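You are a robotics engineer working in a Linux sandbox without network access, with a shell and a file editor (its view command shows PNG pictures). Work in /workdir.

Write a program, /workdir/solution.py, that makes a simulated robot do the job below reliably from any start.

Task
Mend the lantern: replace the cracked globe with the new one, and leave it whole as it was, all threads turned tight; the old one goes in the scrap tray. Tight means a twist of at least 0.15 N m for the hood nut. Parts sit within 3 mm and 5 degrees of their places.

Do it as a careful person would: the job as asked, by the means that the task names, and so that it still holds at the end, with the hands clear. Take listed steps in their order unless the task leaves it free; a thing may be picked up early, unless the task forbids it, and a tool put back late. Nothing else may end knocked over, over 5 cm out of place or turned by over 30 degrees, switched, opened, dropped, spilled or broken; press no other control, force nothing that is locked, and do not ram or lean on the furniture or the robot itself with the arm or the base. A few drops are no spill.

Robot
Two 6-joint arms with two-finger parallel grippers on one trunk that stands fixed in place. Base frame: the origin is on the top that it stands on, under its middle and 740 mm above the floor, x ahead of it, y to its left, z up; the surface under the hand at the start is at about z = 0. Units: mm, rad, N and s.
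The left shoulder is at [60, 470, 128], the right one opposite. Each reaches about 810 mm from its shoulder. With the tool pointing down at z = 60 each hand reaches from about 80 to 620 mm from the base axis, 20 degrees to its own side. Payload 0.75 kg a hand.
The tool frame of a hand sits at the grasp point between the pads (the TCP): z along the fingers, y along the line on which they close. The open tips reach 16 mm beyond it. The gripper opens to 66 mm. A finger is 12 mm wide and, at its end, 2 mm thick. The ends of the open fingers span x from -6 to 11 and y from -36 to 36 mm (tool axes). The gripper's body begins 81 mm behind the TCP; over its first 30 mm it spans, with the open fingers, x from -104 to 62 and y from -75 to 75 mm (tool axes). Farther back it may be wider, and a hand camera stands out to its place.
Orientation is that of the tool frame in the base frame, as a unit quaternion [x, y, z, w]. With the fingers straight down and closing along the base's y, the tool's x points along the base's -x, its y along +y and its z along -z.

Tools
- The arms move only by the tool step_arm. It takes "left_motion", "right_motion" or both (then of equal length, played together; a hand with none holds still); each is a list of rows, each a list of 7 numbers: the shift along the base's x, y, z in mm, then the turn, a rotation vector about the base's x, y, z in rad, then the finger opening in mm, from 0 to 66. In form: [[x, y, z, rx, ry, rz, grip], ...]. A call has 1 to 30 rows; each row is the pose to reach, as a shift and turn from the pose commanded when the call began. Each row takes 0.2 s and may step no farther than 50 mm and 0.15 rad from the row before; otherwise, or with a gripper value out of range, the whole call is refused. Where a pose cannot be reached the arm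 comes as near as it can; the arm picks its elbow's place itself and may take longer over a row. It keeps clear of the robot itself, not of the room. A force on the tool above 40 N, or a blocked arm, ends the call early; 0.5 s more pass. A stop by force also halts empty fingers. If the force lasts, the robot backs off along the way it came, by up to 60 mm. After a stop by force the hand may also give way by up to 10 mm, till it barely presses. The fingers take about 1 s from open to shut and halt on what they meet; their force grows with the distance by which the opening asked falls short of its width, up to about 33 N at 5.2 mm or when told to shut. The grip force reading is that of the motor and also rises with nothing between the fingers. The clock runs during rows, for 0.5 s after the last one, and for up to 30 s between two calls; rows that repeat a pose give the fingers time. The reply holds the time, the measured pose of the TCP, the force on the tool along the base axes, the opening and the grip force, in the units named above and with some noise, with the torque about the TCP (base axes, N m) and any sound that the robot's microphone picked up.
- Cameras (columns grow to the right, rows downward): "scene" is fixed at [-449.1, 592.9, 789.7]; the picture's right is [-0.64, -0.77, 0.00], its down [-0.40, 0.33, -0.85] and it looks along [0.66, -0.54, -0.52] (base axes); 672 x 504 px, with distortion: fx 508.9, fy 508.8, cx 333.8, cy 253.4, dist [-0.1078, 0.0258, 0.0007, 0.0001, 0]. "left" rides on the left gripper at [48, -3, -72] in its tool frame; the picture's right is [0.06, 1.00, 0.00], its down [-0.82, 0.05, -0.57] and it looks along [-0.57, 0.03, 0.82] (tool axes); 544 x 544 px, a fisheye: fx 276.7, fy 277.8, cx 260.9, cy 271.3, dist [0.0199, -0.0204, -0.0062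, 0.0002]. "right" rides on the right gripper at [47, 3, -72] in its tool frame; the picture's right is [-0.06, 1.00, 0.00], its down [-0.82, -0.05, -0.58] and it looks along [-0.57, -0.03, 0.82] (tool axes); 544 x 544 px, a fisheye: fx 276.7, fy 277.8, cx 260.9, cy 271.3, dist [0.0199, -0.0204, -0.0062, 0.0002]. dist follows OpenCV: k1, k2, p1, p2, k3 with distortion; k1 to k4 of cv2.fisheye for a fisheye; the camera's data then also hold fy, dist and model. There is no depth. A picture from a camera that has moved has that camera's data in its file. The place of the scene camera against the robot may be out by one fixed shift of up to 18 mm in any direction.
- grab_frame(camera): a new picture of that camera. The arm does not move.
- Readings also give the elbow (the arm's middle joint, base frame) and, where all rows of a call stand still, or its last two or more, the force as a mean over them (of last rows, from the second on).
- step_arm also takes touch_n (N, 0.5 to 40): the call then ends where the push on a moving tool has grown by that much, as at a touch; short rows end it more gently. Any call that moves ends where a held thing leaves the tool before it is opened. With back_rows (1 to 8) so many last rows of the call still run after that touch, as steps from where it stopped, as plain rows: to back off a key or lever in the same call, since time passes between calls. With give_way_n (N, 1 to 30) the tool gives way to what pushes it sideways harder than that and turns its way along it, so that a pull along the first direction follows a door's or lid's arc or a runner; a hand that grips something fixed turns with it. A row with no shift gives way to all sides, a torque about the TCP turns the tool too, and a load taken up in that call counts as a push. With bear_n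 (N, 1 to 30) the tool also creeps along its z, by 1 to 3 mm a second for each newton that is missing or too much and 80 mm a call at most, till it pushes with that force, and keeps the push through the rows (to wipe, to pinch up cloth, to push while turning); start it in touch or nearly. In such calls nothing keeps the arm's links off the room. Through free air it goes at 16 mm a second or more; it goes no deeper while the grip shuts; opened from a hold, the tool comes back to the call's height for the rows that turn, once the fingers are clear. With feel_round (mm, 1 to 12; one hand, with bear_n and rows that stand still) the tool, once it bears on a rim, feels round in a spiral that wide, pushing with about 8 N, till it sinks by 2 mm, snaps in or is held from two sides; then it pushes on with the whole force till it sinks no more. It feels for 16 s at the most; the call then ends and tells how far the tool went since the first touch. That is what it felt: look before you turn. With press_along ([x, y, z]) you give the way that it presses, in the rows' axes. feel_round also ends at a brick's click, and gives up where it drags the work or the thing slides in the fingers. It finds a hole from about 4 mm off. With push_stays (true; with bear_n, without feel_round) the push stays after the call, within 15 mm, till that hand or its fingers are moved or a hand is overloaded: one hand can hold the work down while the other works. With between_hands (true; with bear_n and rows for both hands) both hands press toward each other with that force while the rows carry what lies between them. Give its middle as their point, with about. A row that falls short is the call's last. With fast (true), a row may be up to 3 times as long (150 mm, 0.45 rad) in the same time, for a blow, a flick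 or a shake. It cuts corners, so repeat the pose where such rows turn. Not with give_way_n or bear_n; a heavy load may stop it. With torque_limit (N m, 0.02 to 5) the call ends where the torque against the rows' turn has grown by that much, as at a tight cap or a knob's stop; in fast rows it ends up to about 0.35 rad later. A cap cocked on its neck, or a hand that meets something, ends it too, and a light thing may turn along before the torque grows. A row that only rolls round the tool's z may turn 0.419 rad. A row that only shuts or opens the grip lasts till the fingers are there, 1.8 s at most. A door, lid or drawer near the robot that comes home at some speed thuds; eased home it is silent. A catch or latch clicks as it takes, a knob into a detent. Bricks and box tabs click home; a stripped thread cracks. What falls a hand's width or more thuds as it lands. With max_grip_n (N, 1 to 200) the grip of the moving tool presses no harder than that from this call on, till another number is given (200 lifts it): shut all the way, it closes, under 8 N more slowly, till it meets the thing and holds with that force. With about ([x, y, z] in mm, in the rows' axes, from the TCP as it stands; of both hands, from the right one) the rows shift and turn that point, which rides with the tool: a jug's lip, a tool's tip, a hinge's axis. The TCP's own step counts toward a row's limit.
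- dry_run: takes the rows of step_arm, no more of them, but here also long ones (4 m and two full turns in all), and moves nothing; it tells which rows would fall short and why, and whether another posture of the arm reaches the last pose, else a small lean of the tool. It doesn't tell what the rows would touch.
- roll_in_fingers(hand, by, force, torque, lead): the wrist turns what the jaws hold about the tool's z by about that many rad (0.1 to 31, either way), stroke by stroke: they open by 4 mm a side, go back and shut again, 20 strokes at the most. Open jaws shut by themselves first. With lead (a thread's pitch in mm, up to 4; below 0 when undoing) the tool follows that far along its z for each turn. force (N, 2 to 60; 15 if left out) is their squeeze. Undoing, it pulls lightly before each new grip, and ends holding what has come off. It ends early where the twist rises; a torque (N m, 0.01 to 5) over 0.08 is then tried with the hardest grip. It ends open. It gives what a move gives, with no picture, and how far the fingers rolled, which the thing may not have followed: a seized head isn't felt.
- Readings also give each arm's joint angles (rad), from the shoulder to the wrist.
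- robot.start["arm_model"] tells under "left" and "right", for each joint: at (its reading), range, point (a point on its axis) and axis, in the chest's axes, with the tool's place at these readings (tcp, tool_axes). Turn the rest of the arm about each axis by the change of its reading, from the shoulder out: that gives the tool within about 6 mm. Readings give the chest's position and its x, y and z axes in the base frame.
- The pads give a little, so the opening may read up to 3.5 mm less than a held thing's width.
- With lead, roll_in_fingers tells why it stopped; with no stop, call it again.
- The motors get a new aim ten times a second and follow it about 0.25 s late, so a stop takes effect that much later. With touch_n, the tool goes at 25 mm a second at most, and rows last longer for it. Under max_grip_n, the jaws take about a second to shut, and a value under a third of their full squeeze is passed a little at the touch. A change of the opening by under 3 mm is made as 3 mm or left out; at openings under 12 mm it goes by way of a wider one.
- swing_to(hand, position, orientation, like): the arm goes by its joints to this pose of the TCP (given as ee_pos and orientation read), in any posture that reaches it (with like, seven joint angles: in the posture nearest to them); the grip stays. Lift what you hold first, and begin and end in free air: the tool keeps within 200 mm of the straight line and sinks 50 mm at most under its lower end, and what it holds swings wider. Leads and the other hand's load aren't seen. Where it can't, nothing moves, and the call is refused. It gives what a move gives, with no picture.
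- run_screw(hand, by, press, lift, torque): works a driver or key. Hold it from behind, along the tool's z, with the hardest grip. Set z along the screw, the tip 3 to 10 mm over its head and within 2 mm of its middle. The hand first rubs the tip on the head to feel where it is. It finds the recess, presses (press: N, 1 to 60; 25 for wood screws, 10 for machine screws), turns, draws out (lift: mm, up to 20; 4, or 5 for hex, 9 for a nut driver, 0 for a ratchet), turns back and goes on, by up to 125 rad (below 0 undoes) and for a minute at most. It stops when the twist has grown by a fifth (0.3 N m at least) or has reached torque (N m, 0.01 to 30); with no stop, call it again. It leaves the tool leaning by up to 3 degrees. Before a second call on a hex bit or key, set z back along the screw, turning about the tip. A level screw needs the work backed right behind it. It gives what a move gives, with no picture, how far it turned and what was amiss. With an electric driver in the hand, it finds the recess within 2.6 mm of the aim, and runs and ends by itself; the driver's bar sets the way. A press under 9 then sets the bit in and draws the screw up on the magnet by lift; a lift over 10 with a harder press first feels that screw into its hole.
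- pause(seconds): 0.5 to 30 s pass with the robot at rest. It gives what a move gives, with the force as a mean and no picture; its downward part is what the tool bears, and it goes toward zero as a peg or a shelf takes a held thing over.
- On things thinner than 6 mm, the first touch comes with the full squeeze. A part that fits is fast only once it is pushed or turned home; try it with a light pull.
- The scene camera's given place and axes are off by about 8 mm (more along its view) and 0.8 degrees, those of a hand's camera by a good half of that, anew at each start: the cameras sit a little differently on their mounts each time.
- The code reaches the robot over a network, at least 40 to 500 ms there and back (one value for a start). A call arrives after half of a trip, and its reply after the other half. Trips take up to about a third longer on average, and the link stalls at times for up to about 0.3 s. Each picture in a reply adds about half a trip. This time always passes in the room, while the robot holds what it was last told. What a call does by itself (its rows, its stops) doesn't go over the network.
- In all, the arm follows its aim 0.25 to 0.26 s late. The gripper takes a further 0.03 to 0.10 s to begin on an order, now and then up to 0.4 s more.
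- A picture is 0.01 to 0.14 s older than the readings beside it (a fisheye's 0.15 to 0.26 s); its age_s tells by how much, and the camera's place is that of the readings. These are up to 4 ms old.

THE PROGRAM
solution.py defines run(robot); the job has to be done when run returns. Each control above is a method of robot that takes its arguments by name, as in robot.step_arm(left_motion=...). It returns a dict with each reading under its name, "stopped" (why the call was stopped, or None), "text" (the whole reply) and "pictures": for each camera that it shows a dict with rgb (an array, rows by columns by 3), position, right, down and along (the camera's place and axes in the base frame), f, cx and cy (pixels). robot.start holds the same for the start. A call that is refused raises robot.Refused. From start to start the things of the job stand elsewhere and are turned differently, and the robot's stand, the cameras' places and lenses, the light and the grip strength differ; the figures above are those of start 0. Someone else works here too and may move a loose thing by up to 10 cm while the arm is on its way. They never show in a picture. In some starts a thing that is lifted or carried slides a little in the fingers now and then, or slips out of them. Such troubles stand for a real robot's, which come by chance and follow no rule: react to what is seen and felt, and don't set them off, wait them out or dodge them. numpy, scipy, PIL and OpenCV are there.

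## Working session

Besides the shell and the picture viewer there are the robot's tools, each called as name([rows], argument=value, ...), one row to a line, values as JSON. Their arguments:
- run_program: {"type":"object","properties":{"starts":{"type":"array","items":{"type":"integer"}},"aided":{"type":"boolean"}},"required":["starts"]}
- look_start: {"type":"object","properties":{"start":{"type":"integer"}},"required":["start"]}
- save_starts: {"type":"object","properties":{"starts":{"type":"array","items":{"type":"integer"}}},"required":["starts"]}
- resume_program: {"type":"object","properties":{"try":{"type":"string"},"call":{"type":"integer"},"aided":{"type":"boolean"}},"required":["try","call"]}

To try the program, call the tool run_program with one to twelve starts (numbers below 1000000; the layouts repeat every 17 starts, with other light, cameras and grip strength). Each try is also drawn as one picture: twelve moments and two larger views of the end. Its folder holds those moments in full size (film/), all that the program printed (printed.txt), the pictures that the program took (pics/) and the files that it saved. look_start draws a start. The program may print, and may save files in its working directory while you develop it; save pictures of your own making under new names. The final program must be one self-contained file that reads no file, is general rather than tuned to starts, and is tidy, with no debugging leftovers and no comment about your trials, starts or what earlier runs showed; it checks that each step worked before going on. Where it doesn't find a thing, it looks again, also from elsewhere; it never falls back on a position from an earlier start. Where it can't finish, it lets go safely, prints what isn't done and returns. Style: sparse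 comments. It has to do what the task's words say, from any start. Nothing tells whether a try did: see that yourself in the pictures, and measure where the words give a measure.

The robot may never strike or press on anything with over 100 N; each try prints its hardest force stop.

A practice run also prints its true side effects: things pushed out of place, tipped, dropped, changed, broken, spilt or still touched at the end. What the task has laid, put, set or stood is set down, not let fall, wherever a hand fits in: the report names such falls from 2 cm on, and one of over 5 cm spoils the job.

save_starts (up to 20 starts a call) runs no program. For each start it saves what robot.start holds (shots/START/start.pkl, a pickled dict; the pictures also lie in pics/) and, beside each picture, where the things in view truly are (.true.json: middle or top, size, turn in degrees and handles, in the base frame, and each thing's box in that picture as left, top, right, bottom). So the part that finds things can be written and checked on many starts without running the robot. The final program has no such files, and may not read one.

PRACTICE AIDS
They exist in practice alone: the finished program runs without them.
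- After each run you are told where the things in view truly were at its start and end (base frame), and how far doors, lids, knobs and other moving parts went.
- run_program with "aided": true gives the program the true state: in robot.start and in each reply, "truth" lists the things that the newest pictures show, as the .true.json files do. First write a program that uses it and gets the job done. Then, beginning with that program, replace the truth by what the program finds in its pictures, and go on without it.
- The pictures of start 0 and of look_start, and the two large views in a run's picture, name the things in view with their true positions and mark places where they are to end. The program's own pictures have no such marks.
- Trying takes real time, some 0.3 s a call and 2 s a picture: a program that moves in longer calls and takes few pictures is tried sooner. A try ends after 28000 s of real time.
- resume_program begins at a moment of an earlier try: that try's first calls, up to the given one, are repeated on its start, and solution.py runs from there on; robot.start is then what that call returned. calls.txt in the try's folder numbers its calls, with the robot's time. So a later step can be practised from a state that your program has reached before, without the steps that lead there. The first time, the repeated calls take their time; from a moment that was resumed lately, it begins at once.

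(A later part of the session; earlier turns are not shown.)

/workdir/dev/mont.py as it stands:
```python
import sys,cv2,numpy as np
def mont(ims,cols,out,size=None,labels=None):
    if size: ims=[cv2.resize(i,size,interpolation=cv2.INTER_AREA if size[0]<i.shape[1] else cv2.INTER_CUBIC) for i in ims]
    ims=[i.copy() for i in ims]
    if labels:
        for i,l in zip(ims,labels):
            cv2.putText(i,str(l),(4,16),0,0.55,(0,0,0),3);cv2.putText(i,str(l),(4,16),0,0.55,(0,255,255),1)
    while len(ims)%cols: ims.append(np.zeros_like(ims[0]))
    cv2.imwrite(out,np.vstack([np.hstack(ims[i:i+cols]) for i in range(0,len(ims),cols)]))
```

```bash
cd /workdir; ls runs runs/002_start6 runs/002_start6/pics; cut -c1-1500 runs/002_start6/printed.txt | head -90; head -5 runs/002_start6/calls.txt | cut -c1-300
```

```text
runs:
002_start6

runs/002_start6:
calls.txt
film
film.png
log.pkl
pics
printed.txt
solution.py

runs/002_start6/pics:
000_left.json
000_left.png
000_right.json
000_right.png
000_scene.json
000_scene.png
002_right.json
002_right.png
004_right.json
004_right.png
007_right.json
007_right.png
009_right.json
009_right.png
011_right.json
011_right.png
045_right.json
045_right.png
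048_left.json
048_left.png
049_scene.json
049_scene.png
051_left.json
051_left.png
052_scene.json
052_scene.png
054_left.json
054_left.png
057_left.json
057_left.png
058_scene.json
058_scene.png
/workdir/runs/002_start6 2 ['Refused', 'start']
[{'name': 'canister lantern', 'centre': [252.0, -222.0, 118.0], 'size': [151.0, 136.0, 236.0], 'yaw': -108.0, 'tilt': 0, 'foot_top_z': [0.0, 236.0]}, {'name': 'new globe', 'centre': [469.0, -336.0, 35.0], 'size': [58.0, 58.0, 70.0], 'yaw': 136.0, 'tilt': 0, 'foot_top_z': [0.0, 70.0]}, {'name': 'lantern hood', 'centre': [238.0, -218.0, 206.0], 'size': [84.0, 84.0, 32.0], 'yaw': -108.0, 'tilt': 0, 'foot_top_z': [190.0, 222.0]}, {'name': 'hood nut', 'centre': [238.0, -218.0, 232.0], 'size': [25.0, 24.0, 20.0], 'yaw': -108.0, 'tilt': 0, 'foot_top_z': [222.0, 242.0]}, {'name': 'cracked globe', 'centre': [238.0, -218.0, 159.0], 'size': [58.0, 58.0, 70.0], 'yaw': -108.0, 'tilt': 0, 'foot_top_z': [124.0, 194.0]}, {'name': 'scrap tray', 'top': [216.0, 54.0, 4.0], 'size': [128.0, 108.0], 'yaw': -13.0}]
move t=2.6 pos [ 237.1 -219.3  325. ] err [-0.9 -1.3  3. ] rerr [ 0.41  0.21 -0.66] F [0.4, -0.3, 3.0] T [-0.05, 0.11, -0.08] gap 65.9 gf 0.0 q [0.951, -0.127, 0.0, 1.389, 0.007, 1.878, 0.009] stop None 
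time: 2.6
left_ee_pos: [300.5, 468.8, 363.2]
left_orientation: [0.0, 1.0, 0.001, -0.009]
left_ft_force: [-2.1, -0.2, -2.5]
left_mean force: [-2.6, -0.1, -3.03]
left_wrist_torque: [0.03, -0.07, 0.03]
left_finger_gap: 65.9
left_grasp_force: 0.0
left_joint angles: [0.005, -0.283, 0.0, 1.403, -0.002, 2.037, 0.005]
left_elbow: [33.9, 470.0, 432.8]
right_ee_pos: [237.1, -219.3, 325.0]
right_orientation: [-0.455, 0.891, 0.004, 0.0]
right_ft_force: [0.4, -0.3, 3.0]
right_mean force: [0.43, 0.58, 3.33]
right_wrist_torque: [-0.05, 0.11, -0.08]
right_finger_gap: 65.9
right_grasp_force: 0.0
right_joint angles: [0.951, -0.127, 0.0, 1.389, 0.007, 1.878, 0.009]
right_elbow: [72.0, -453.2, 433.0]
right joints allow a turn about the tool's z of: [2.967, -2.967]
chest position: [-0.1, 0.0, 128.0]
chest axes: [[1.0, 0.0, 0.0], [0.0, 1.0, 0.0], [0.0, 0.0, 1.0]] ['stopped', 'text', 'time', 'left_ee_pos', 'left_orientation', 'left_ft_force', 'left_mean force', 'left_wrist_torque', 'left_finger_gap', 'left_grasp_force', 'left_joint angles', 'left_elbow', 'right_ee_pos', 'right_orientation', 'right_ft_force', 'right_mean force', 'right_wrist_torque', 'right_finger_gap', 'right_grasp_force', 'right_joint angles', 'right_elbow', "right joints allow a turn about the tool's z of", 'chest position', 'chest axes', 'truth', 'pictures'] [] 1.4337341785430908
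taken ['stopped', 'text', 'taken', 'truth', 'pictures'] 0.7210540771484375
move t=4.4 pos [ 237.1 -218.6  324.7] err [-0.9 -0.6  2.7] rerr [ 0.61  0.32 -0.51] F [0.7, 1.3, 3.1] T [-0.13, 0.04, -0.1] gap 40.0 gf 0.1 q [0.951, -0.127, 0.0, 1.389, 0.01, 1.876, 0.005] stop None 
move t=6.1 pos [ 237.4 -218.8  324.4] err [-0.6 -0.8  2.4] rerr [ 0.51  0.26 -0.35] F [0.9, -0.8, 2.3] T [-0.03, 0.08, -0.09] gap 19.8 gf 0.1 q [0.951, -0.127, 0.0, 1.391, 0.009, 1.876, 0.003] stop None 
move t=7.9 pos [ 237.6 -218.8  324.3] err [-0.4 -0.8  2.3] rerr [ 0.31  0.16 -0.25] F [-0.4, -0.2, 2.8] T [-0.02, 0.09, -0.1] gap 0.0 gf 25.6 q [0.951, -0.127, 0.0, 1.391, 0.007, 1.876, 0.0] stop None 
move t=10.2 pos [ 237.4 -218.6  323. ] err [-0.6 -0.6  1. ] rerr [ 0.35  0.31 -0.15] F [-0.1, -0.5, 1.9] T [0.11, -0.04, 0.11] gap 65.9 gf 0.0 q [0.951, -0.127, 0.0, 1.395, 0.007, 1.873, 0.0] stop None 
{'stopped': None, 'text': 'right hand would fall short: row 1, 2 (row 1: joint 5 at its end (1 is at the shoulder); short by 20.0 mm and 0.0 rad; no clear posture reaches the last pose from here)', 'right hand would fall short': 'row 1, 2 (row 1: joint 5 at its end (1 is at the shoulder); short by 20.0 mm and 0.0 rad; no clear posture reaches the last pose from here)', 'truth': [{'name': 'canister lantern', 'centre': [252.0, -222.0, 118.0], 'size': [151.0, 136.0, 236.0], 'yaw': -108.0, 'tilt': 0, 'foot_top_z': [0.0, 236.0]}, {'name': 'new globe', 'centre': [469.0, -336.0, 35.0], 'size': [58.0, 58.0, 70.0], 'yaw': 136.0, 'tilt': 0, 'foot_top_z': [0.0, 70.0]}, {'name': 'lantern hood', 'centre': [238.0, -218.0, 206.0], 'size': [84.0, 84.0, 32.0], 'yaw': -108.0, 'tilt': 0, 'foot_top_z': [190.0, 222.0]}, {'name': 'hood nut', 'centre': [238.0, -218.0, 232.0], 'size': [25.0, 24.0, 20.0], 'yaw': -108.0, 'tilt':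 0, 'foot_top_z': [222.0, 242.0]}, {'name': 'cracked globe', 'centre': [238.0, -218.0, 159.0], 'size': [58.0, 58.0, 70.0], 'yaw': -108.0, 'tilt': 0, 'foot_top_z': [124.0, 194.0]}, {'name': 'scrap tray', 'top': [216.0, 54.0, 4.0], 'size': [128.0, 108.0], 'yaw': -13.0}, {'name': 'scrap tray', 'centre': [216.0, 54.0, 14.0], 'size': [140.0, 120.0, 28.0], 'yaw': -13.0, 'tilt': 0, 'foot_top_z': [0.0, 28.0]}], 'pictures': {}}
{'stopped': None, 'text': 'every row is in reach', 'every row is in reach': '', 'truth': [{'name': 'canister lantern', 'centre': [252.0, -222.0, 118.0], 'size': [151.0, 136.0, 236.0], 'yaw': -108.0, 'tilt': 0, 'foot_top_z': [0.0, 236.0]}, {'name': 'new globe', 'centre': [469.0, -336.0, 35.0], 'size': [58.0, 58.0, 70.0], 'yaw': 136.0, 'tilt': 0, 'foot_top_z': [0.0, 70.0]}, {'name': 'lantern hood', 'centre': [238.0, -218.0, 206.0], 'size': [84.0, 84.0, 32.0], 'yaw': -108.0, 'tilt': 0, 'foot_top_z': [190.0, 222.0]}, {'name': 'hood nut', 'centre': [238.0, -218.0, 232.0], 'size': [25.0, 24.0, 20.0], 'yaw': -108.0, 'tilt': 0, 'foot_top_z': [222.0, 242.0]}, {'name': 'cracked globe', 'centre': [238.0, -218.0, 159.0], 'size': [58.0, 58.0, 70.0], 'yaw': -108.0, 'tilt': 0, 'foot_top_z': [124.0, 194.0]}, {'name': 'scrap tray', 'top': [216.0, 54.0, 4.0], 'size': [128.0, 108.0], 'yaw': -13.0}, {'name': 'scrap tray', 'centre': [216.0, 54.0, 14.0], 'size': [140.0, 120.0, 28.0], 'yaw': -13.0, 'tilt': 0, 'foot_top_z': [0.0, 28.0]}], 'pictures': {}}
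[2, 0, 0] t=11.2 pos [ 237.7 -218.4  322.5] err [-2.3 -0.4  0.5] rerr [ 0.2   0.36 -0.15] F [-2.3, -1.7, -0.8] T [0.1, -0.04, -0.07] gap 65.9 gf 0.1 q [0.951, -0.126, 0.0, 1.395, 0.007, 1.873, 0.0] stop None 
[2, 0, 0] t=11.9 pos [ 239.  -218.4  321. ] err [-3.  -0.4 -1. ] rerr [-0.06  0.61 -0.15] F [-3.9, -4.0, -4.4] T [0.06, -0.01, -0.08] gap 65.9 gf 0.0 q [0.948, -0.12, 0.0, 1.395, 0.007, 1.874, -0.003] stop None 
[2, 0, 0] t=12.7 pos [ 240.4 -218.5  319.7] err [-3.6 -0.5 -2.3] rerr [-0.21  0.66 -0.15] F [-3.5, -4.6, -5.1] T [0.04, 0.0, -0.06] gap 65.9 gf 0.0 q [0.944, -0.117, 0.0, 1.395, 0.007, 1.874, -0.007] stop None 
[2, 0, 0] t=13.4 pos [ 242.7 -218.2  319.2] err [-3.3 -0.2 -2.8] rerr [-0.21  0.66 -0.15] F [-5.1, -4.8, -6.2] T [0.09, -0.05, -0.12] gap 65.9 gf 0.1 q [0.939, -0.11, 0.0, 1.391, 0.007, 1.874, -0.012] stop None 
[-2, 0, 0] t=14.2 pos [ 242.9 -218.4  319.5] err [-1.1 -0.4 -2.5] rerr [-0.21  0.66 -0.15] F [-1.9, -3.4, -3.5] T [0.13, 0.0, 0.01] gap 65.9 gf 0.0 q [0.937, -0.11, 0.0, 1.389, 0.007, 1.874, -0.014] stop None 
[-2, 0, 0] t=14.9 pos [ 242.6 -218.1  319.6] err [ 0.6 -0.1 -2.4] rerr [-0.21  0.66 -0.15] F [0.4, -0.3, -0.5] T [0.09, -0.07, 0.1] gap 65.9 gf 0.1 q [0.939, -0.11, 0.0, 1.389, 0.007, 1.874, -0.012] stop None 
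[-2, 0, 0] t=15.7 pos [ 242.  -217.3  319.6] err [ 2.   0.7 -2.4] rerr [-0.21  0.66 -0.15] F [3.8, 4.3, 4.9] T [-0.06, 0.09, 0.13] gap 65.9 gf 0.0 q [0.942, -0.11, 0.0, 1.389, 0.007, 1.874, -0.01] stop None 
[-2, 0, 0] t=16.5 pos [ 239.8 -216.5  319.3] err [ 1.8  1.5 -2.7] rerr [-0.37  0.71 -0.15] F [5.1, 5.2, 3.9] T [0.05, 0.01, 0.09] gap 65.9 gf 0.0 q [0.949, -0.112, 0.0, 1.391, 0.007, 1.874, -0.003] stop None 
[-2, 0, 0] t=17.2 pos [ 237.6 -216.   319.8] err [ 1.6  2.  -2.2] rerr [-0.21  0.66 -0.1 ] F [4.2, 5.2, 5.7] T [0.0, 0.06, 0.12] gap 65.9 gf 0.2 q [0.956, -0.115, 0.0, 1.393, 0.007, 1.874, 0.002] stop None 
[0, 2, 0] t=18.0 pos [ 237.  -215.6  319.7] err [ 1.   0.4 -2.3] rerr [-0.21  0.66 -0.1 ] F [4.4, 4.7, 3.9] T [-0.05, 0.12, 0.1] gap 65.9 gf 0.0 q [0.958, -0.115, 0.0, 1.393, 0.007, 1.874, 0.005] stop None 
[0, 2, 0] t=18.8 pos [ 236.2 -215.3  319.5] err [ 0.2 -1.3 -2.5] rerr [-0.21  0.66 -0.1 ] F [0.3, -0.6, -1.0] T [-0.04, 0.09, 0.08] gap 65.9 gf 0.1 q [0.962, -0.115, 0.0, 1.393, 0.007, 1.874, 0.009] stop None 
[0, 2, 0] t=19.5 pos [ 234.8 -214.4  319.6] err [-1.2 -2.4 -2.4] rerr [-0.21  0.66 -0.1 ] F [-2.2, -4.6, -4.5] T [-0.03, 0.05, 0.12] gap 65.9 gf 0.1 q [0.967, -0.115, 0.0, 1.393, 0.007, 1.874, 0.014] stop None 
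[0, -2, 0] t=20.3 pos [ 234.7 -214.4  319.7] err [-1.3 -0.4 -2.3] rerr [-0.21  0.66 -0.1 ] F [-2.5, -2.7, -4.4] T [0.13, -0.07, 0.02] gap 65.9 gf 0.1 q [0.967, -0.115, 0.0, 1.393, 0.007, 1.874, 0.014] stop None 
[0, -2, 0] t=21.0 pos [ 234.8 -214.4  319.7] err [-1.2  1.6 -2.3] rerr [-0.21  0.66 -0.1 ] F [2.7, 4.6, 2.2] T [-0.08, 0.1, -0.04] gap 65.9 gf 0.1 q [0.967, -0.115, 0.0, 1.393, 0.007, 1.874, 0.014] stop None 
[0, -2, 0] t=21.8 pos [ 235.2 -214.8  319.5] err [-0.8  3.2 -2.5] rerr [-0.21  0.66 -0.25] F [3.7, 6.7, 6.0] T [-0.02, 0.13, -0.04] gap 65.9 gf 0.0 q [0.965, -0.115, 0.0, 1.395, 0.007, 1.874, 0.014] stop None 
[0, 0, 2] t=22.6 pos [ 235.4 -216.   319.5] err [-0.6  2.  -4.5] rerr [-0.42  0.81 -0.15] F [-0.8, 2.3, -1.1] T [0.1, -0.03, -0.05] gap 65.9 gf 0.0 q [0.962, -0.115, 0.0, 1.395, 0.007, 1.88, 0.01] stop None 
[0, 0, 2] t=23.3 pos [ 234.7 -216.8  319.8] err [-1.3  1.2 -6.2] rerr [-0.78  1.01 -0.15] F [0.2, 1.4, -3.4] T [0.12, -0.03, -0.05] gap 65.9 gf 0.0 q [0.962, -0.115, 0.0, 1.393, 0.007, 1.885, 0.01] stop None 
[0, 0, 2] t=24.1 pos [ 234.2 -217.5  322.2] err [-1.8  0.5 -5.8] rerr [-0.78  1.01 -0.15] F [-2.2, -1.5, -5.0] T [0.1, -0.03, -0.1] gap 65.9 gf 0.0 q [0.962, -0.115, 0.0, 1.386, 0.007, 1.894, 0.01] stop None 
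[0, 0, 2] t=24.8 pos [ 234.2 -217.7  325.1] err [-1.8  0.3 -4.9] rerr [-0.58  0.86 -0.15] F [-2.2, -3.2, -5.9] T [0.14, -0.04, -0.01] gap 65.9 gf 0.0 q [0.962, -0.115, 0.0, 1.375, 0.007, 1.899, 0.01] stop None 
[0, 0, -2] t=25.6 pos [ 234.4 -217.5  325.6] err [-1.6  0.5 -2.4] rerr [-0.58  0.86 -0.15] F [-0.6, 1.3, -0.2] T [-0.04, 0.07, -0.07] gap 65.9 gf 0.1 q [0.962, -0.115, 0.0, 1.374, 0.007, 1.899, 0.01] stop None 
[0, 0, -2] t=26.4 pos [ 235.2 -216.4  325.5] err [-0.8  1.6 -0.5] rerr [-0.16  0.56 -0.25] F [1.7, 3.9, 3.9] T [-0.05, 0.08, -0.04] gap 65.9 gf 0.0 q [0.962, -0.115, 0.0, 1.374, 0.007, 1.892, 0.01] stop None 
[0, 0, -2] t=27.1 pos [ 235.5 -215.9  323. ] err [-0.5  2.1 -1. ] rerr [-0.16  0.56 -0.25] F [3.1, 5.6, 5.9] T [-0.07, 0.11, -0.08] gap 65.9 gf 0.1 q [0.962, -0.115, 0.0, 1.382, 0.007, 1.883, 0.01] stop None 
[0, 0, -2] t=27.9 pos [ 235.7 -215.7  320.1] err [-0.3  2.3 -1.9] rerr [-0.21  0.66 -0.25] F [3.1, 6.7, 5.6] T [-0.08, 0.04, -0.08] gap 65.9 gf 0.0 q [0.962, -0.117, 0.0, 1.393, 0.007, 1.876, 0.01] stop None 
[0, 0, -2] t=28.7 pos [ 236.  -215.4  317.9] err [ 0.   2.6 -2.1] rerr [-0.37  0.71 -0.15] F [4.1, 6.5, 4.6] T [-0.03, 0.04, -0.08] gap 65.9 gf 0.1 q [0.962, -0.117, 0.0, 1.401, 0.007, 1.869, 0.01] stop None 
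pause t=32.2 pos [ 235.9 -215.8  317.7] err [-0.1  2.2 -2.3] rerr [-0.37  0.71 -0.15] F [2.8, 5.1, 4.1] T [-0.07, 0.08, -0.06] gap 65.9 gf 0.0 q [0.962, -0.117, 0.0, 1.403, 0.007, 1.869, 0.01] stop None 
move t=33.6 pos [ 236.5 -216.3  274.7] err [-1.5  1.7 -2.3] rerr [-0.37  0.71 -0.15] F [2.8, 6.5, 4.2] T [-0.09, 0.07, -0.1] gap 65.9 gf 0.0 q [0.958, -0.15, 0.0, 1.583, 0.007, 1.721, 0.007] stop None 
move t=38.6 pos [208.2 -98.1 221.7] err [  0.26   3.73 -10.3 ] rerr [0.88 0.49 0.29] F [-2.2, 6.9, -0.6] T [0.14, 0.09, 0.05] gap 65.9 gf 0.0 q [1.316, 0.234, 0.0, 1.613, 0.0, 0.267, 0.007] stop None 
move t=40.8 pos [ 207.8 -101.5  198.7] err [-0.14  0.33 -3.3 ] rerr [ 0.34  0.04 -0.14] F [1.3, -1.1, 3.1] T [0.16, 0.11, -0.04] gap 65.9 gf 0.0 q [1.316, 0.347, 0.0, 1.909, -0.01, -0.679, 0.005] stop None 
move t=44.5 pos [ 206.  -102.   192.8] err [-1.94 -0.17 -9.2 ] rerr [ 1.48  0.54 -0.74] F [0.9, -1.8, -0.2] T [0.05, 0.03, -0.04] gap 65.9 gf 0.1 q [1.316, 0.353, 0.0, 1.909, -0.024, -0.665, -1.48] stop None 
move t=48.1 pos [ 207.9 -101.1  187.4] err [ -0.04   0.73 -14.6 ] rerr [ 2.93  0.99 -0.14] F [-0.3, -0.2, -1.8] T [-0.15, 0.03, 0.08] gap 65.9 gf 0.1 q [1.316, 0.351, 0.0, 1.909, -0.007, -0.637, -2.991] stop None 
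1 2.6 s step_arm
2 2.6 s grab_frame
3 4.4 s step_arm
4 4.5 s grab_frame
5 6.1 s step_arm
```

View /workdir/runs/002_start6/film.png

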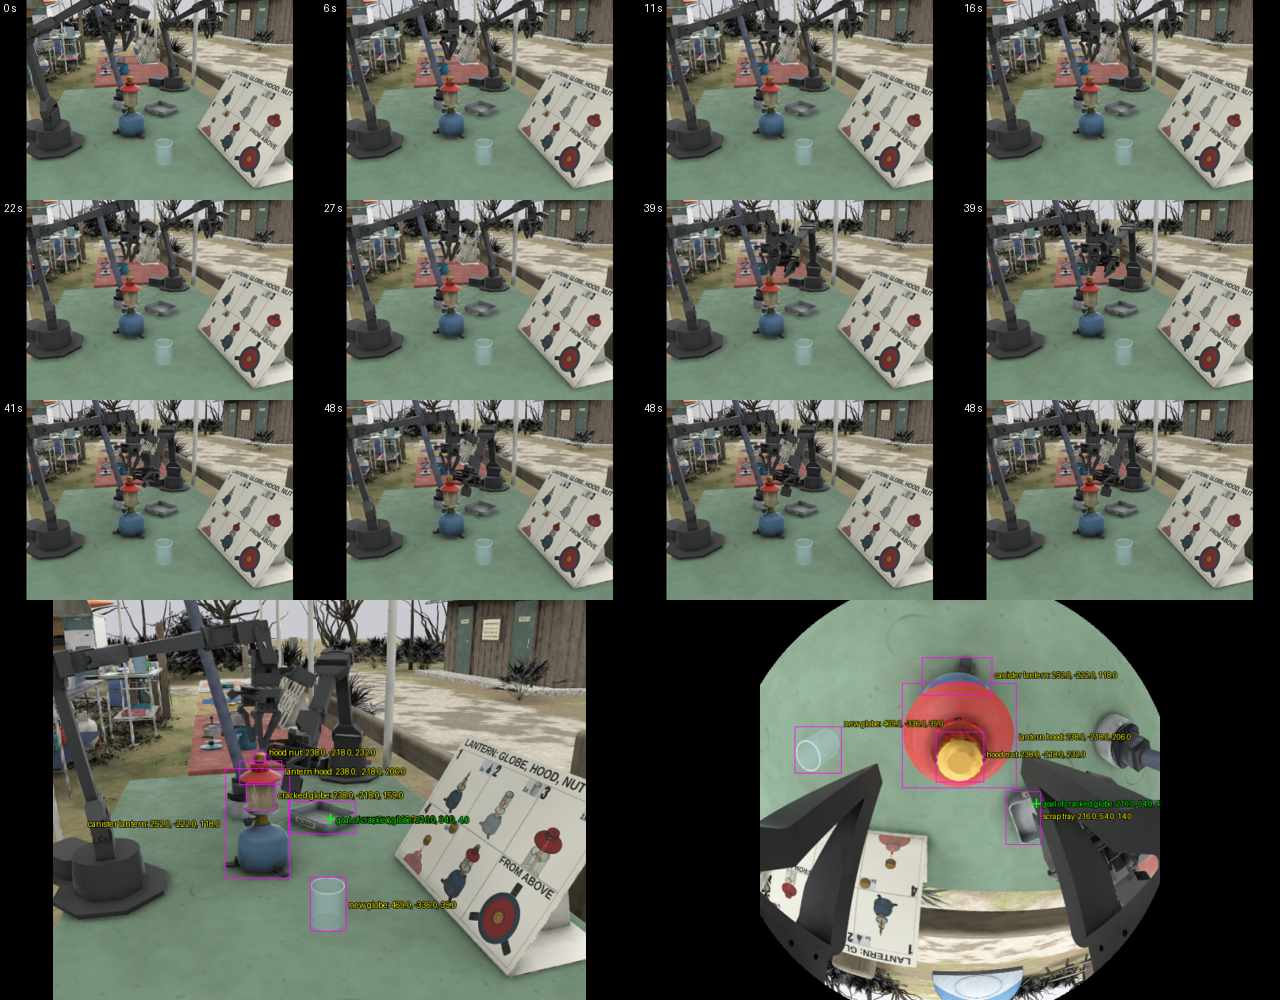

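```bash
cd /workdir && cat > dev/m.py <<'EOF'
"""m.py RUN cols size name..."""
import sys,glob; sys.path.insert(0,'/workdir/dev')
from mont import *
run=glob.glob(f'/workdir/runs/{int(sys.argv[1]):03d}_*')[0]; cols=int(sys.argv[2]); sz=int(sys.argv[3])
fs=[]
for a in sys.argv[4:]: fs+=sorted(glob.glob(f'{run}/pics/{a}*.png'))
mont([cv2.imread(f) for f in fs],cols,'/workdir/view/a.png',size=(sz,sz),labels=[f.split('/')[-1][:-4] for f in fs])
EOF
python3 dev/m.py 2 3 544 002 004 007 009 045 048 051 054 057
```

```text
(no output)
```

View /workdir/view/a.png

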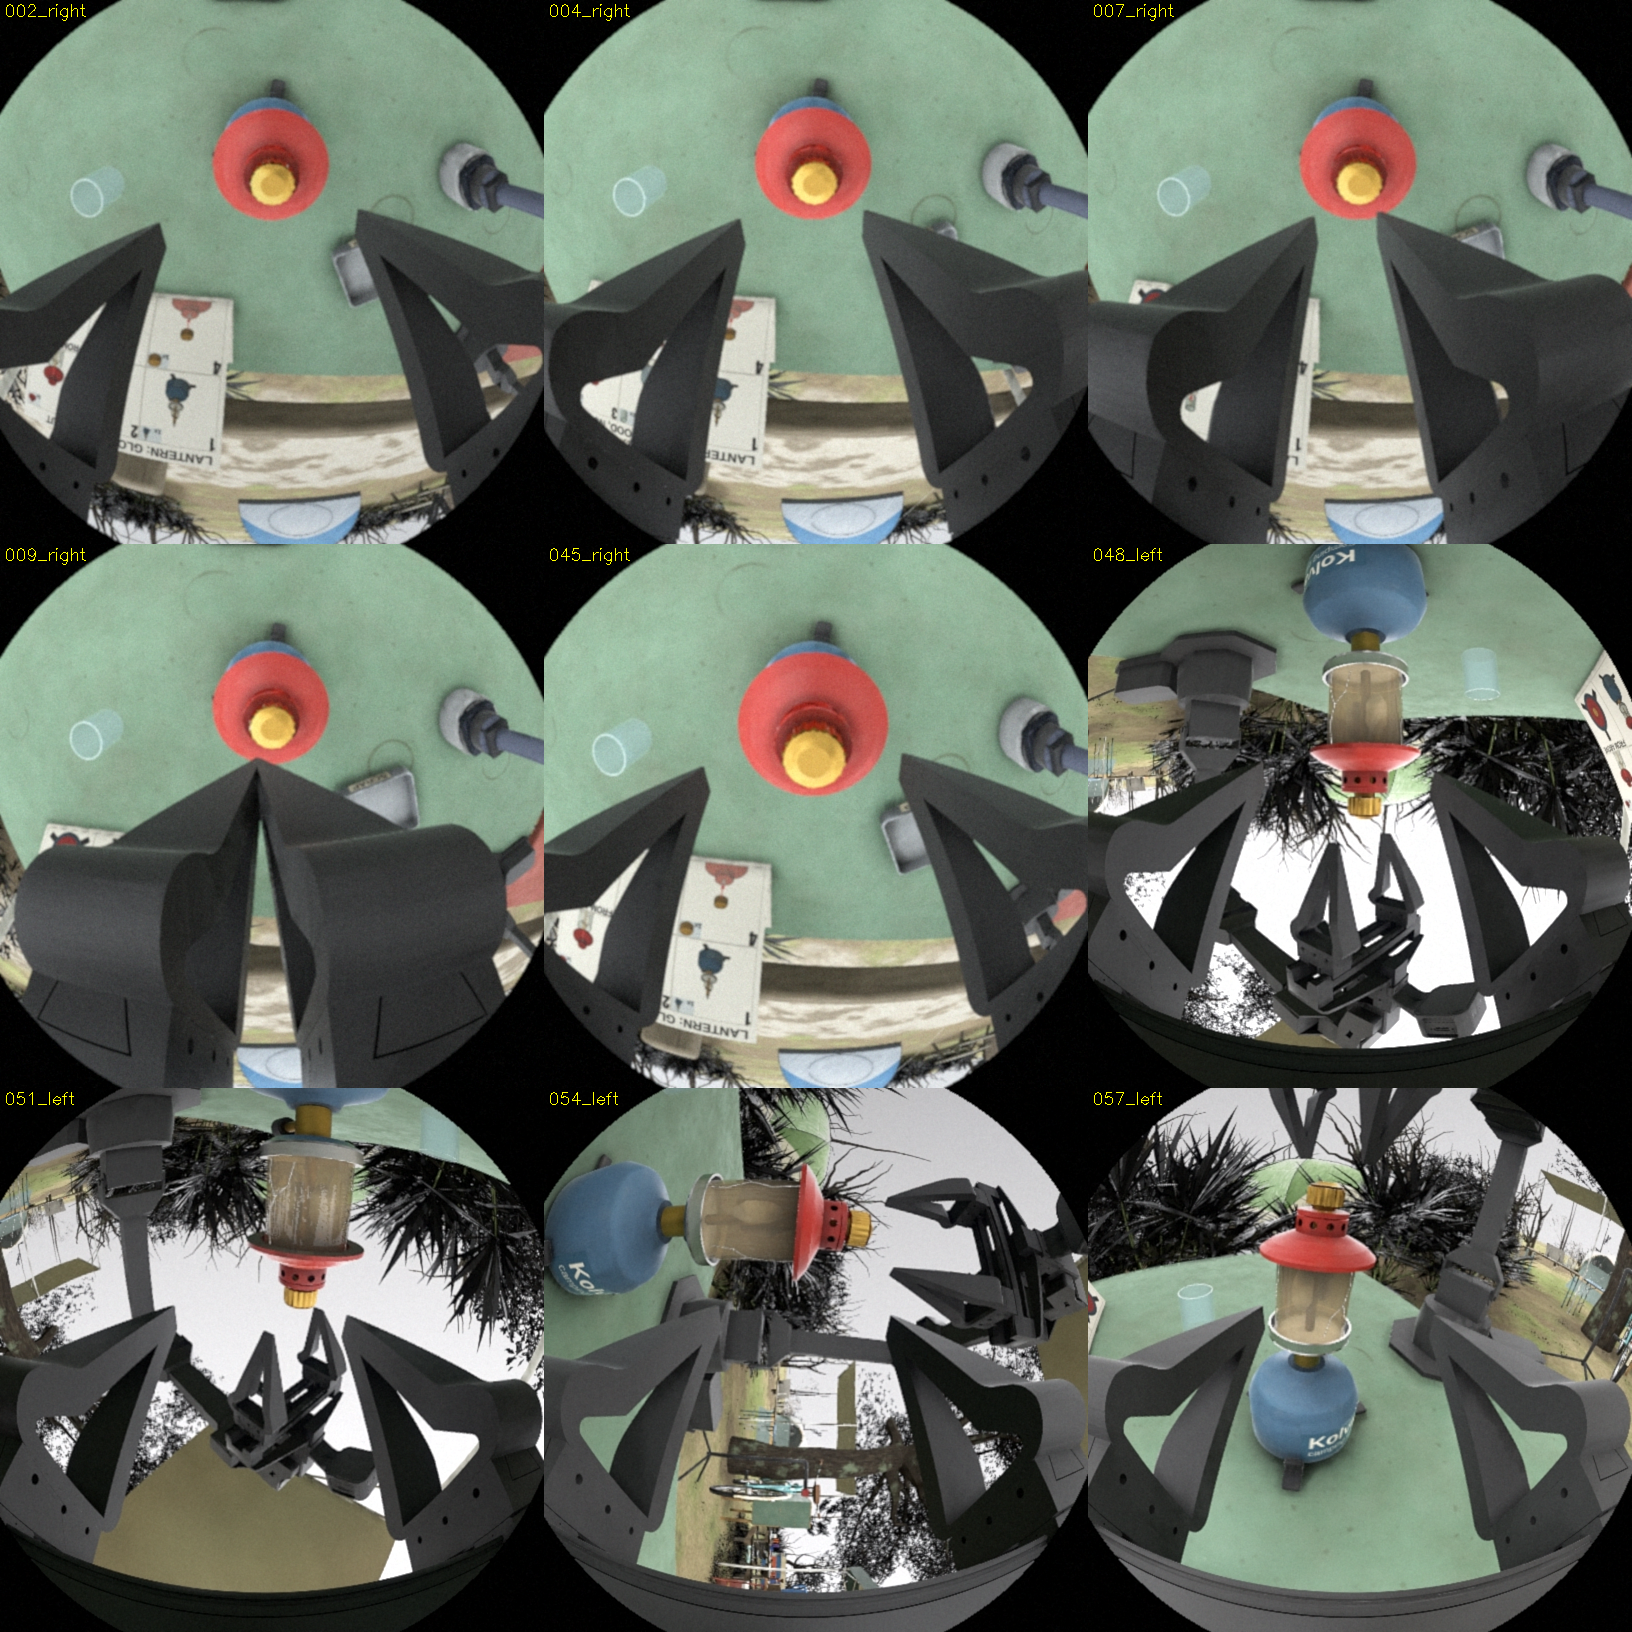

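```bash
cd /workdir && cat > dev/crop.py <<'EOF'
"""crop.py scale cols file:x0,y0,w,h ..."""
import sys,glob; sys.path.insert(0,'/workdir/dev')
from mont import *
k=float(sys.argv[1]); cols=int(sys.argv[2]); ims=[];ls=[]
for a in sys.argv[3:]:
    f,b=a.split(':'); x,y,w,h=map(int,b.split(','))
    r,n=f.split('/'); f=glob.glob(f'/workdir/runs/{int(r):03d}_*/pics/{n}*.png')[0]
    ims.append(cv2.resize(cv2.imread(f)[y:y+h,x:x+w],None,fx=k,fy=k,interpolation=cv2.INTER_CUBIC)); ls.append(a)
mont(ims,cols,'/workdir/view/a.png',labels=ls)
EOF
python3 dev/crop.py 3.5 2 2/045:150,70,240,200 2/054:110,40,240,200 2/057:110,80,240,200 2/051:190,25,240,200
```

```text
(no output)
```

View /workdir/view/a.png

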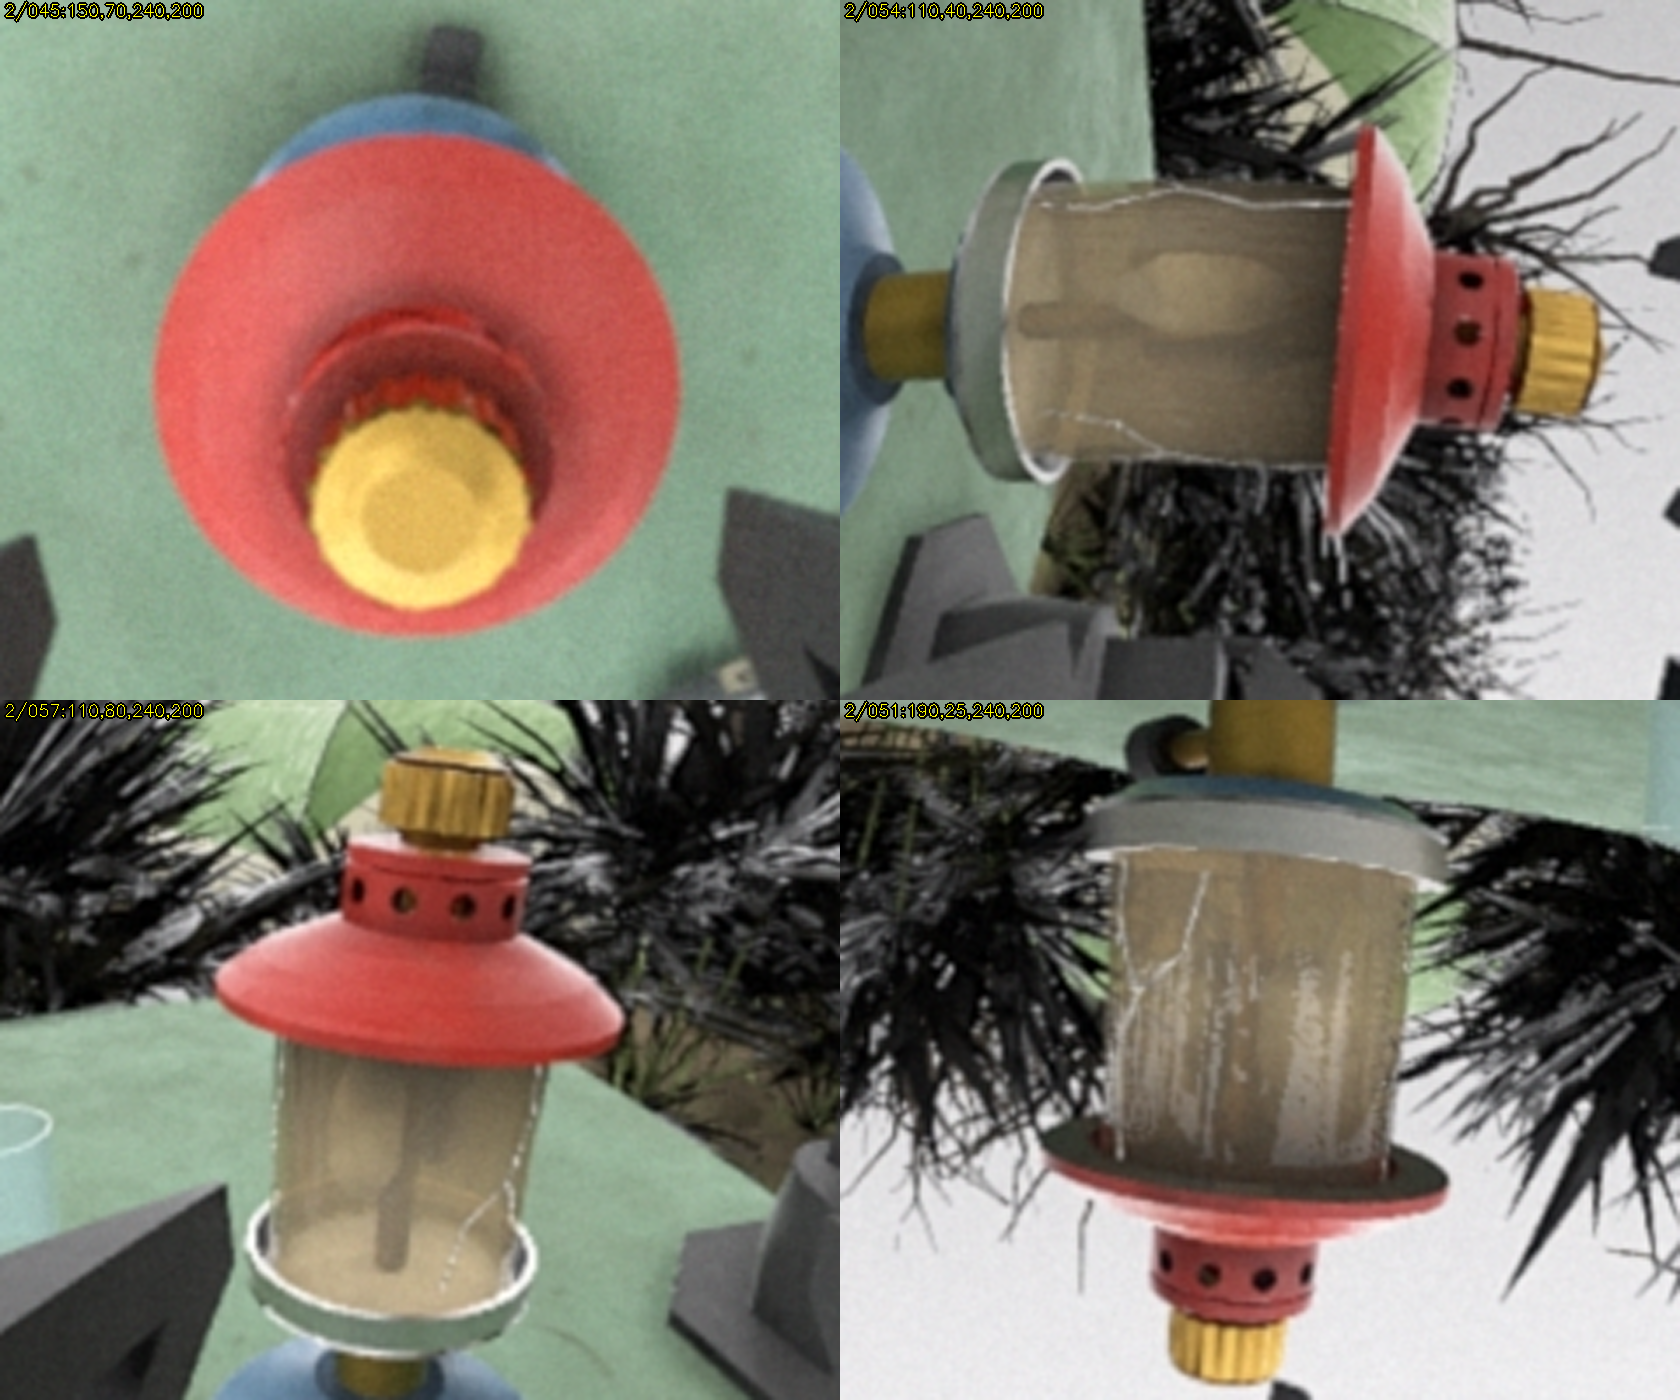

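```bash
cd /workdir && cat > dev/cam0.py <<'EOF'
class Cam:
    def __init__(s,p):
        s.rgb=p['rgb']; s.c=np.array(p['position'],float)
        M=np.column_stack([p['right'],p['down'],p['along']]); u,_,vt=np.linalg.svd(M); s.R=u@vt
        s.f=np.array([p['f'],p.get('fy',p['f'])]); s.pp=np.array([p['cx'],p['cy']]); s.k=np.array(p.get('dist',np.zeros(5)),float); s.fish=p.get('model')=='fisheye'
    def pix(s,X):
        X=np.asarray(X,float); k=s.k
        if s.fish:
            r=np.hypot(X[...,0],X[...,1])+1e-12; t=np.arctan2(r,X[...,2]); t2=t*t
            return X[...,:2]*(t*(1+t2*(k[0]+t2*(k[1]+t2*(k[2]+t2*k[3]))))/r)[...,None]*s.f+s.pp
        x,y=X[...,0]/X[...,2],X[...,1]/X[...,2]; r2=x*x+y*y; g=1+r2*(k[0]+r2*(k[1]+r2*k[4]))
        return np.stack([x*g+2*k[2]*x*y+k[3]*(r2+2*x*x),y*g+k[2]*(r2+2*y*y)+2*k[3]*x*y],-1)*s.f+s.pp
    def ray(s,uv):
        d=(np.asarray(uv,float)-s.pp)/s.f; k=s.k
        if s.fish:
            td=np.linalg.norm(d,axis=-1)+1e-12; t=td.copy()
            for _ in range(12):
                t2=t*t; t=np.minimum(td/(1+t2*(k[0]+t2*(k[1]+t2*(k[2]+t2*k[3])))),1.45)
            return np.concatenate([d*(np.sin(t)/td)[...,None],np.cos(t)[...,None]],-1)
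        X=np.concatenate([d,np.ones(d.shape[:-1]+(1,))],-1)
        for _ in range(12): X[...,:2]+=d-(s.pix(X)-s.pp)/s.f
        return X/np.linalg.norm(X,axis=-1,keepdims=True)
    def proj(s,P): return s.pix((np.asarray(P,float)-s.c)@s.R)
EOF
cat > dev/u.py <<'EOF'
import sys,glob,json; sys.path.insert(0,'/workdir/dev')
exec(open('/workdir/dev/lib0.py').read()); exec(open('/workdir/dev/cam0.py').read())
from mont import *
def rundir(r): return glob.glob(f'/workdir/runs/{int(r):03d}_*')[0]
def loadlog(r): return pickle.load(open(rundir(r)+'/log.pkl','rb'))
def shot(s): return pickle.load(open(f'/workdir/shots/{s}/start.pkl','rb'))
def views(r):
    out=[];last=None
    for d in loadlog(r):
        if 'left_ee_pos' in d: last=d
        for c,p in d['pictures'].items(): out.append((c,p,last,d))
    return out
EOF
python3 dev/crop.py 5 2 2/002:110,190,160,140 2/002:310,190,160,140 2/007:180,190,160,140 2/009:180,190,160,140
python3 - <<'EOF'
exec(open('/workdir/dev/u.py').read())
V=views(2)
c,p,rd,d=V[3]; cam=Cam(p); Rt=Rot.from_quat(rd['right_orientation']).as_matrix(); t=np.array(rd['right_ee_pos'])
for X in ([6,-33,16],[-6,-33,16],[6,33,16],[-6,33,16],[0,0,0],[0,0,16]): print(X,cam.proj(t+Rt@X))
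for c,p,rd,d in V:
    if c=='scene': continue
    cam=Cam(p); Rt=Rot.from_quat(rd[c+'_orientation']).as_matrix(); t=np.array(rd[c+'_ee_pos'])
    print(c,Rt.T@(cam.c-t),np.degrees(Rot.from_matrix(Rt.T@cam.R).as_rotvec()),p['age_s'])
EOF
```

```text
[6, -33, 16] [170.3  230.83]
[-6, -33, 16] [177.16 258.7 ]
[6, 33, 16] [353.37 221.32]
[-6, 33, 16] [349.96 250.23]
[0, 0, 0] [262.04 264.42]
[0, 0, 16] [261.95 239.66]
right [ 47.15   3.07 -71.57] [-26.73 -28.56  90.17] 0.242
left [ 48.12  -2.31 -72.24] [-27.92 -26.52  83.56] 0.176
right [ 47.25   2.53 -71.36] [-26.71 -28.47  90.13] 0.234
right [ 46.96   2.53 -71.44] [-26.74 -28.42  90.06] 0.225
right [ 47.     2.67 -71.49] [-26.74 -28.44  90.09] 0.229
right [ 47.15   2.36 -71.32] [-26.85 -28.42  90.1 ] 0.253
right [ 47.23   2.5  -71.17] [-26.74 -28.5   90.17] 0.242
right [ 47.24   2.5  -71.5 ] [-26.82 -28.54  90.19] 0.253
left [ 47.22  -3.52 -72.02] [-28.12 -26.41  83.51] 0.163
left [ 46.83  -3.65 -71.87] [-28.13 -26.56  83.57] 0.156
left [ 46.82  -2.44 -72.08] [-28.21 -26.31  83.65] 0.157
left [ 48.05  -2.34 -72.  ] [-28.02 -26.44  83.55] 0.158
```

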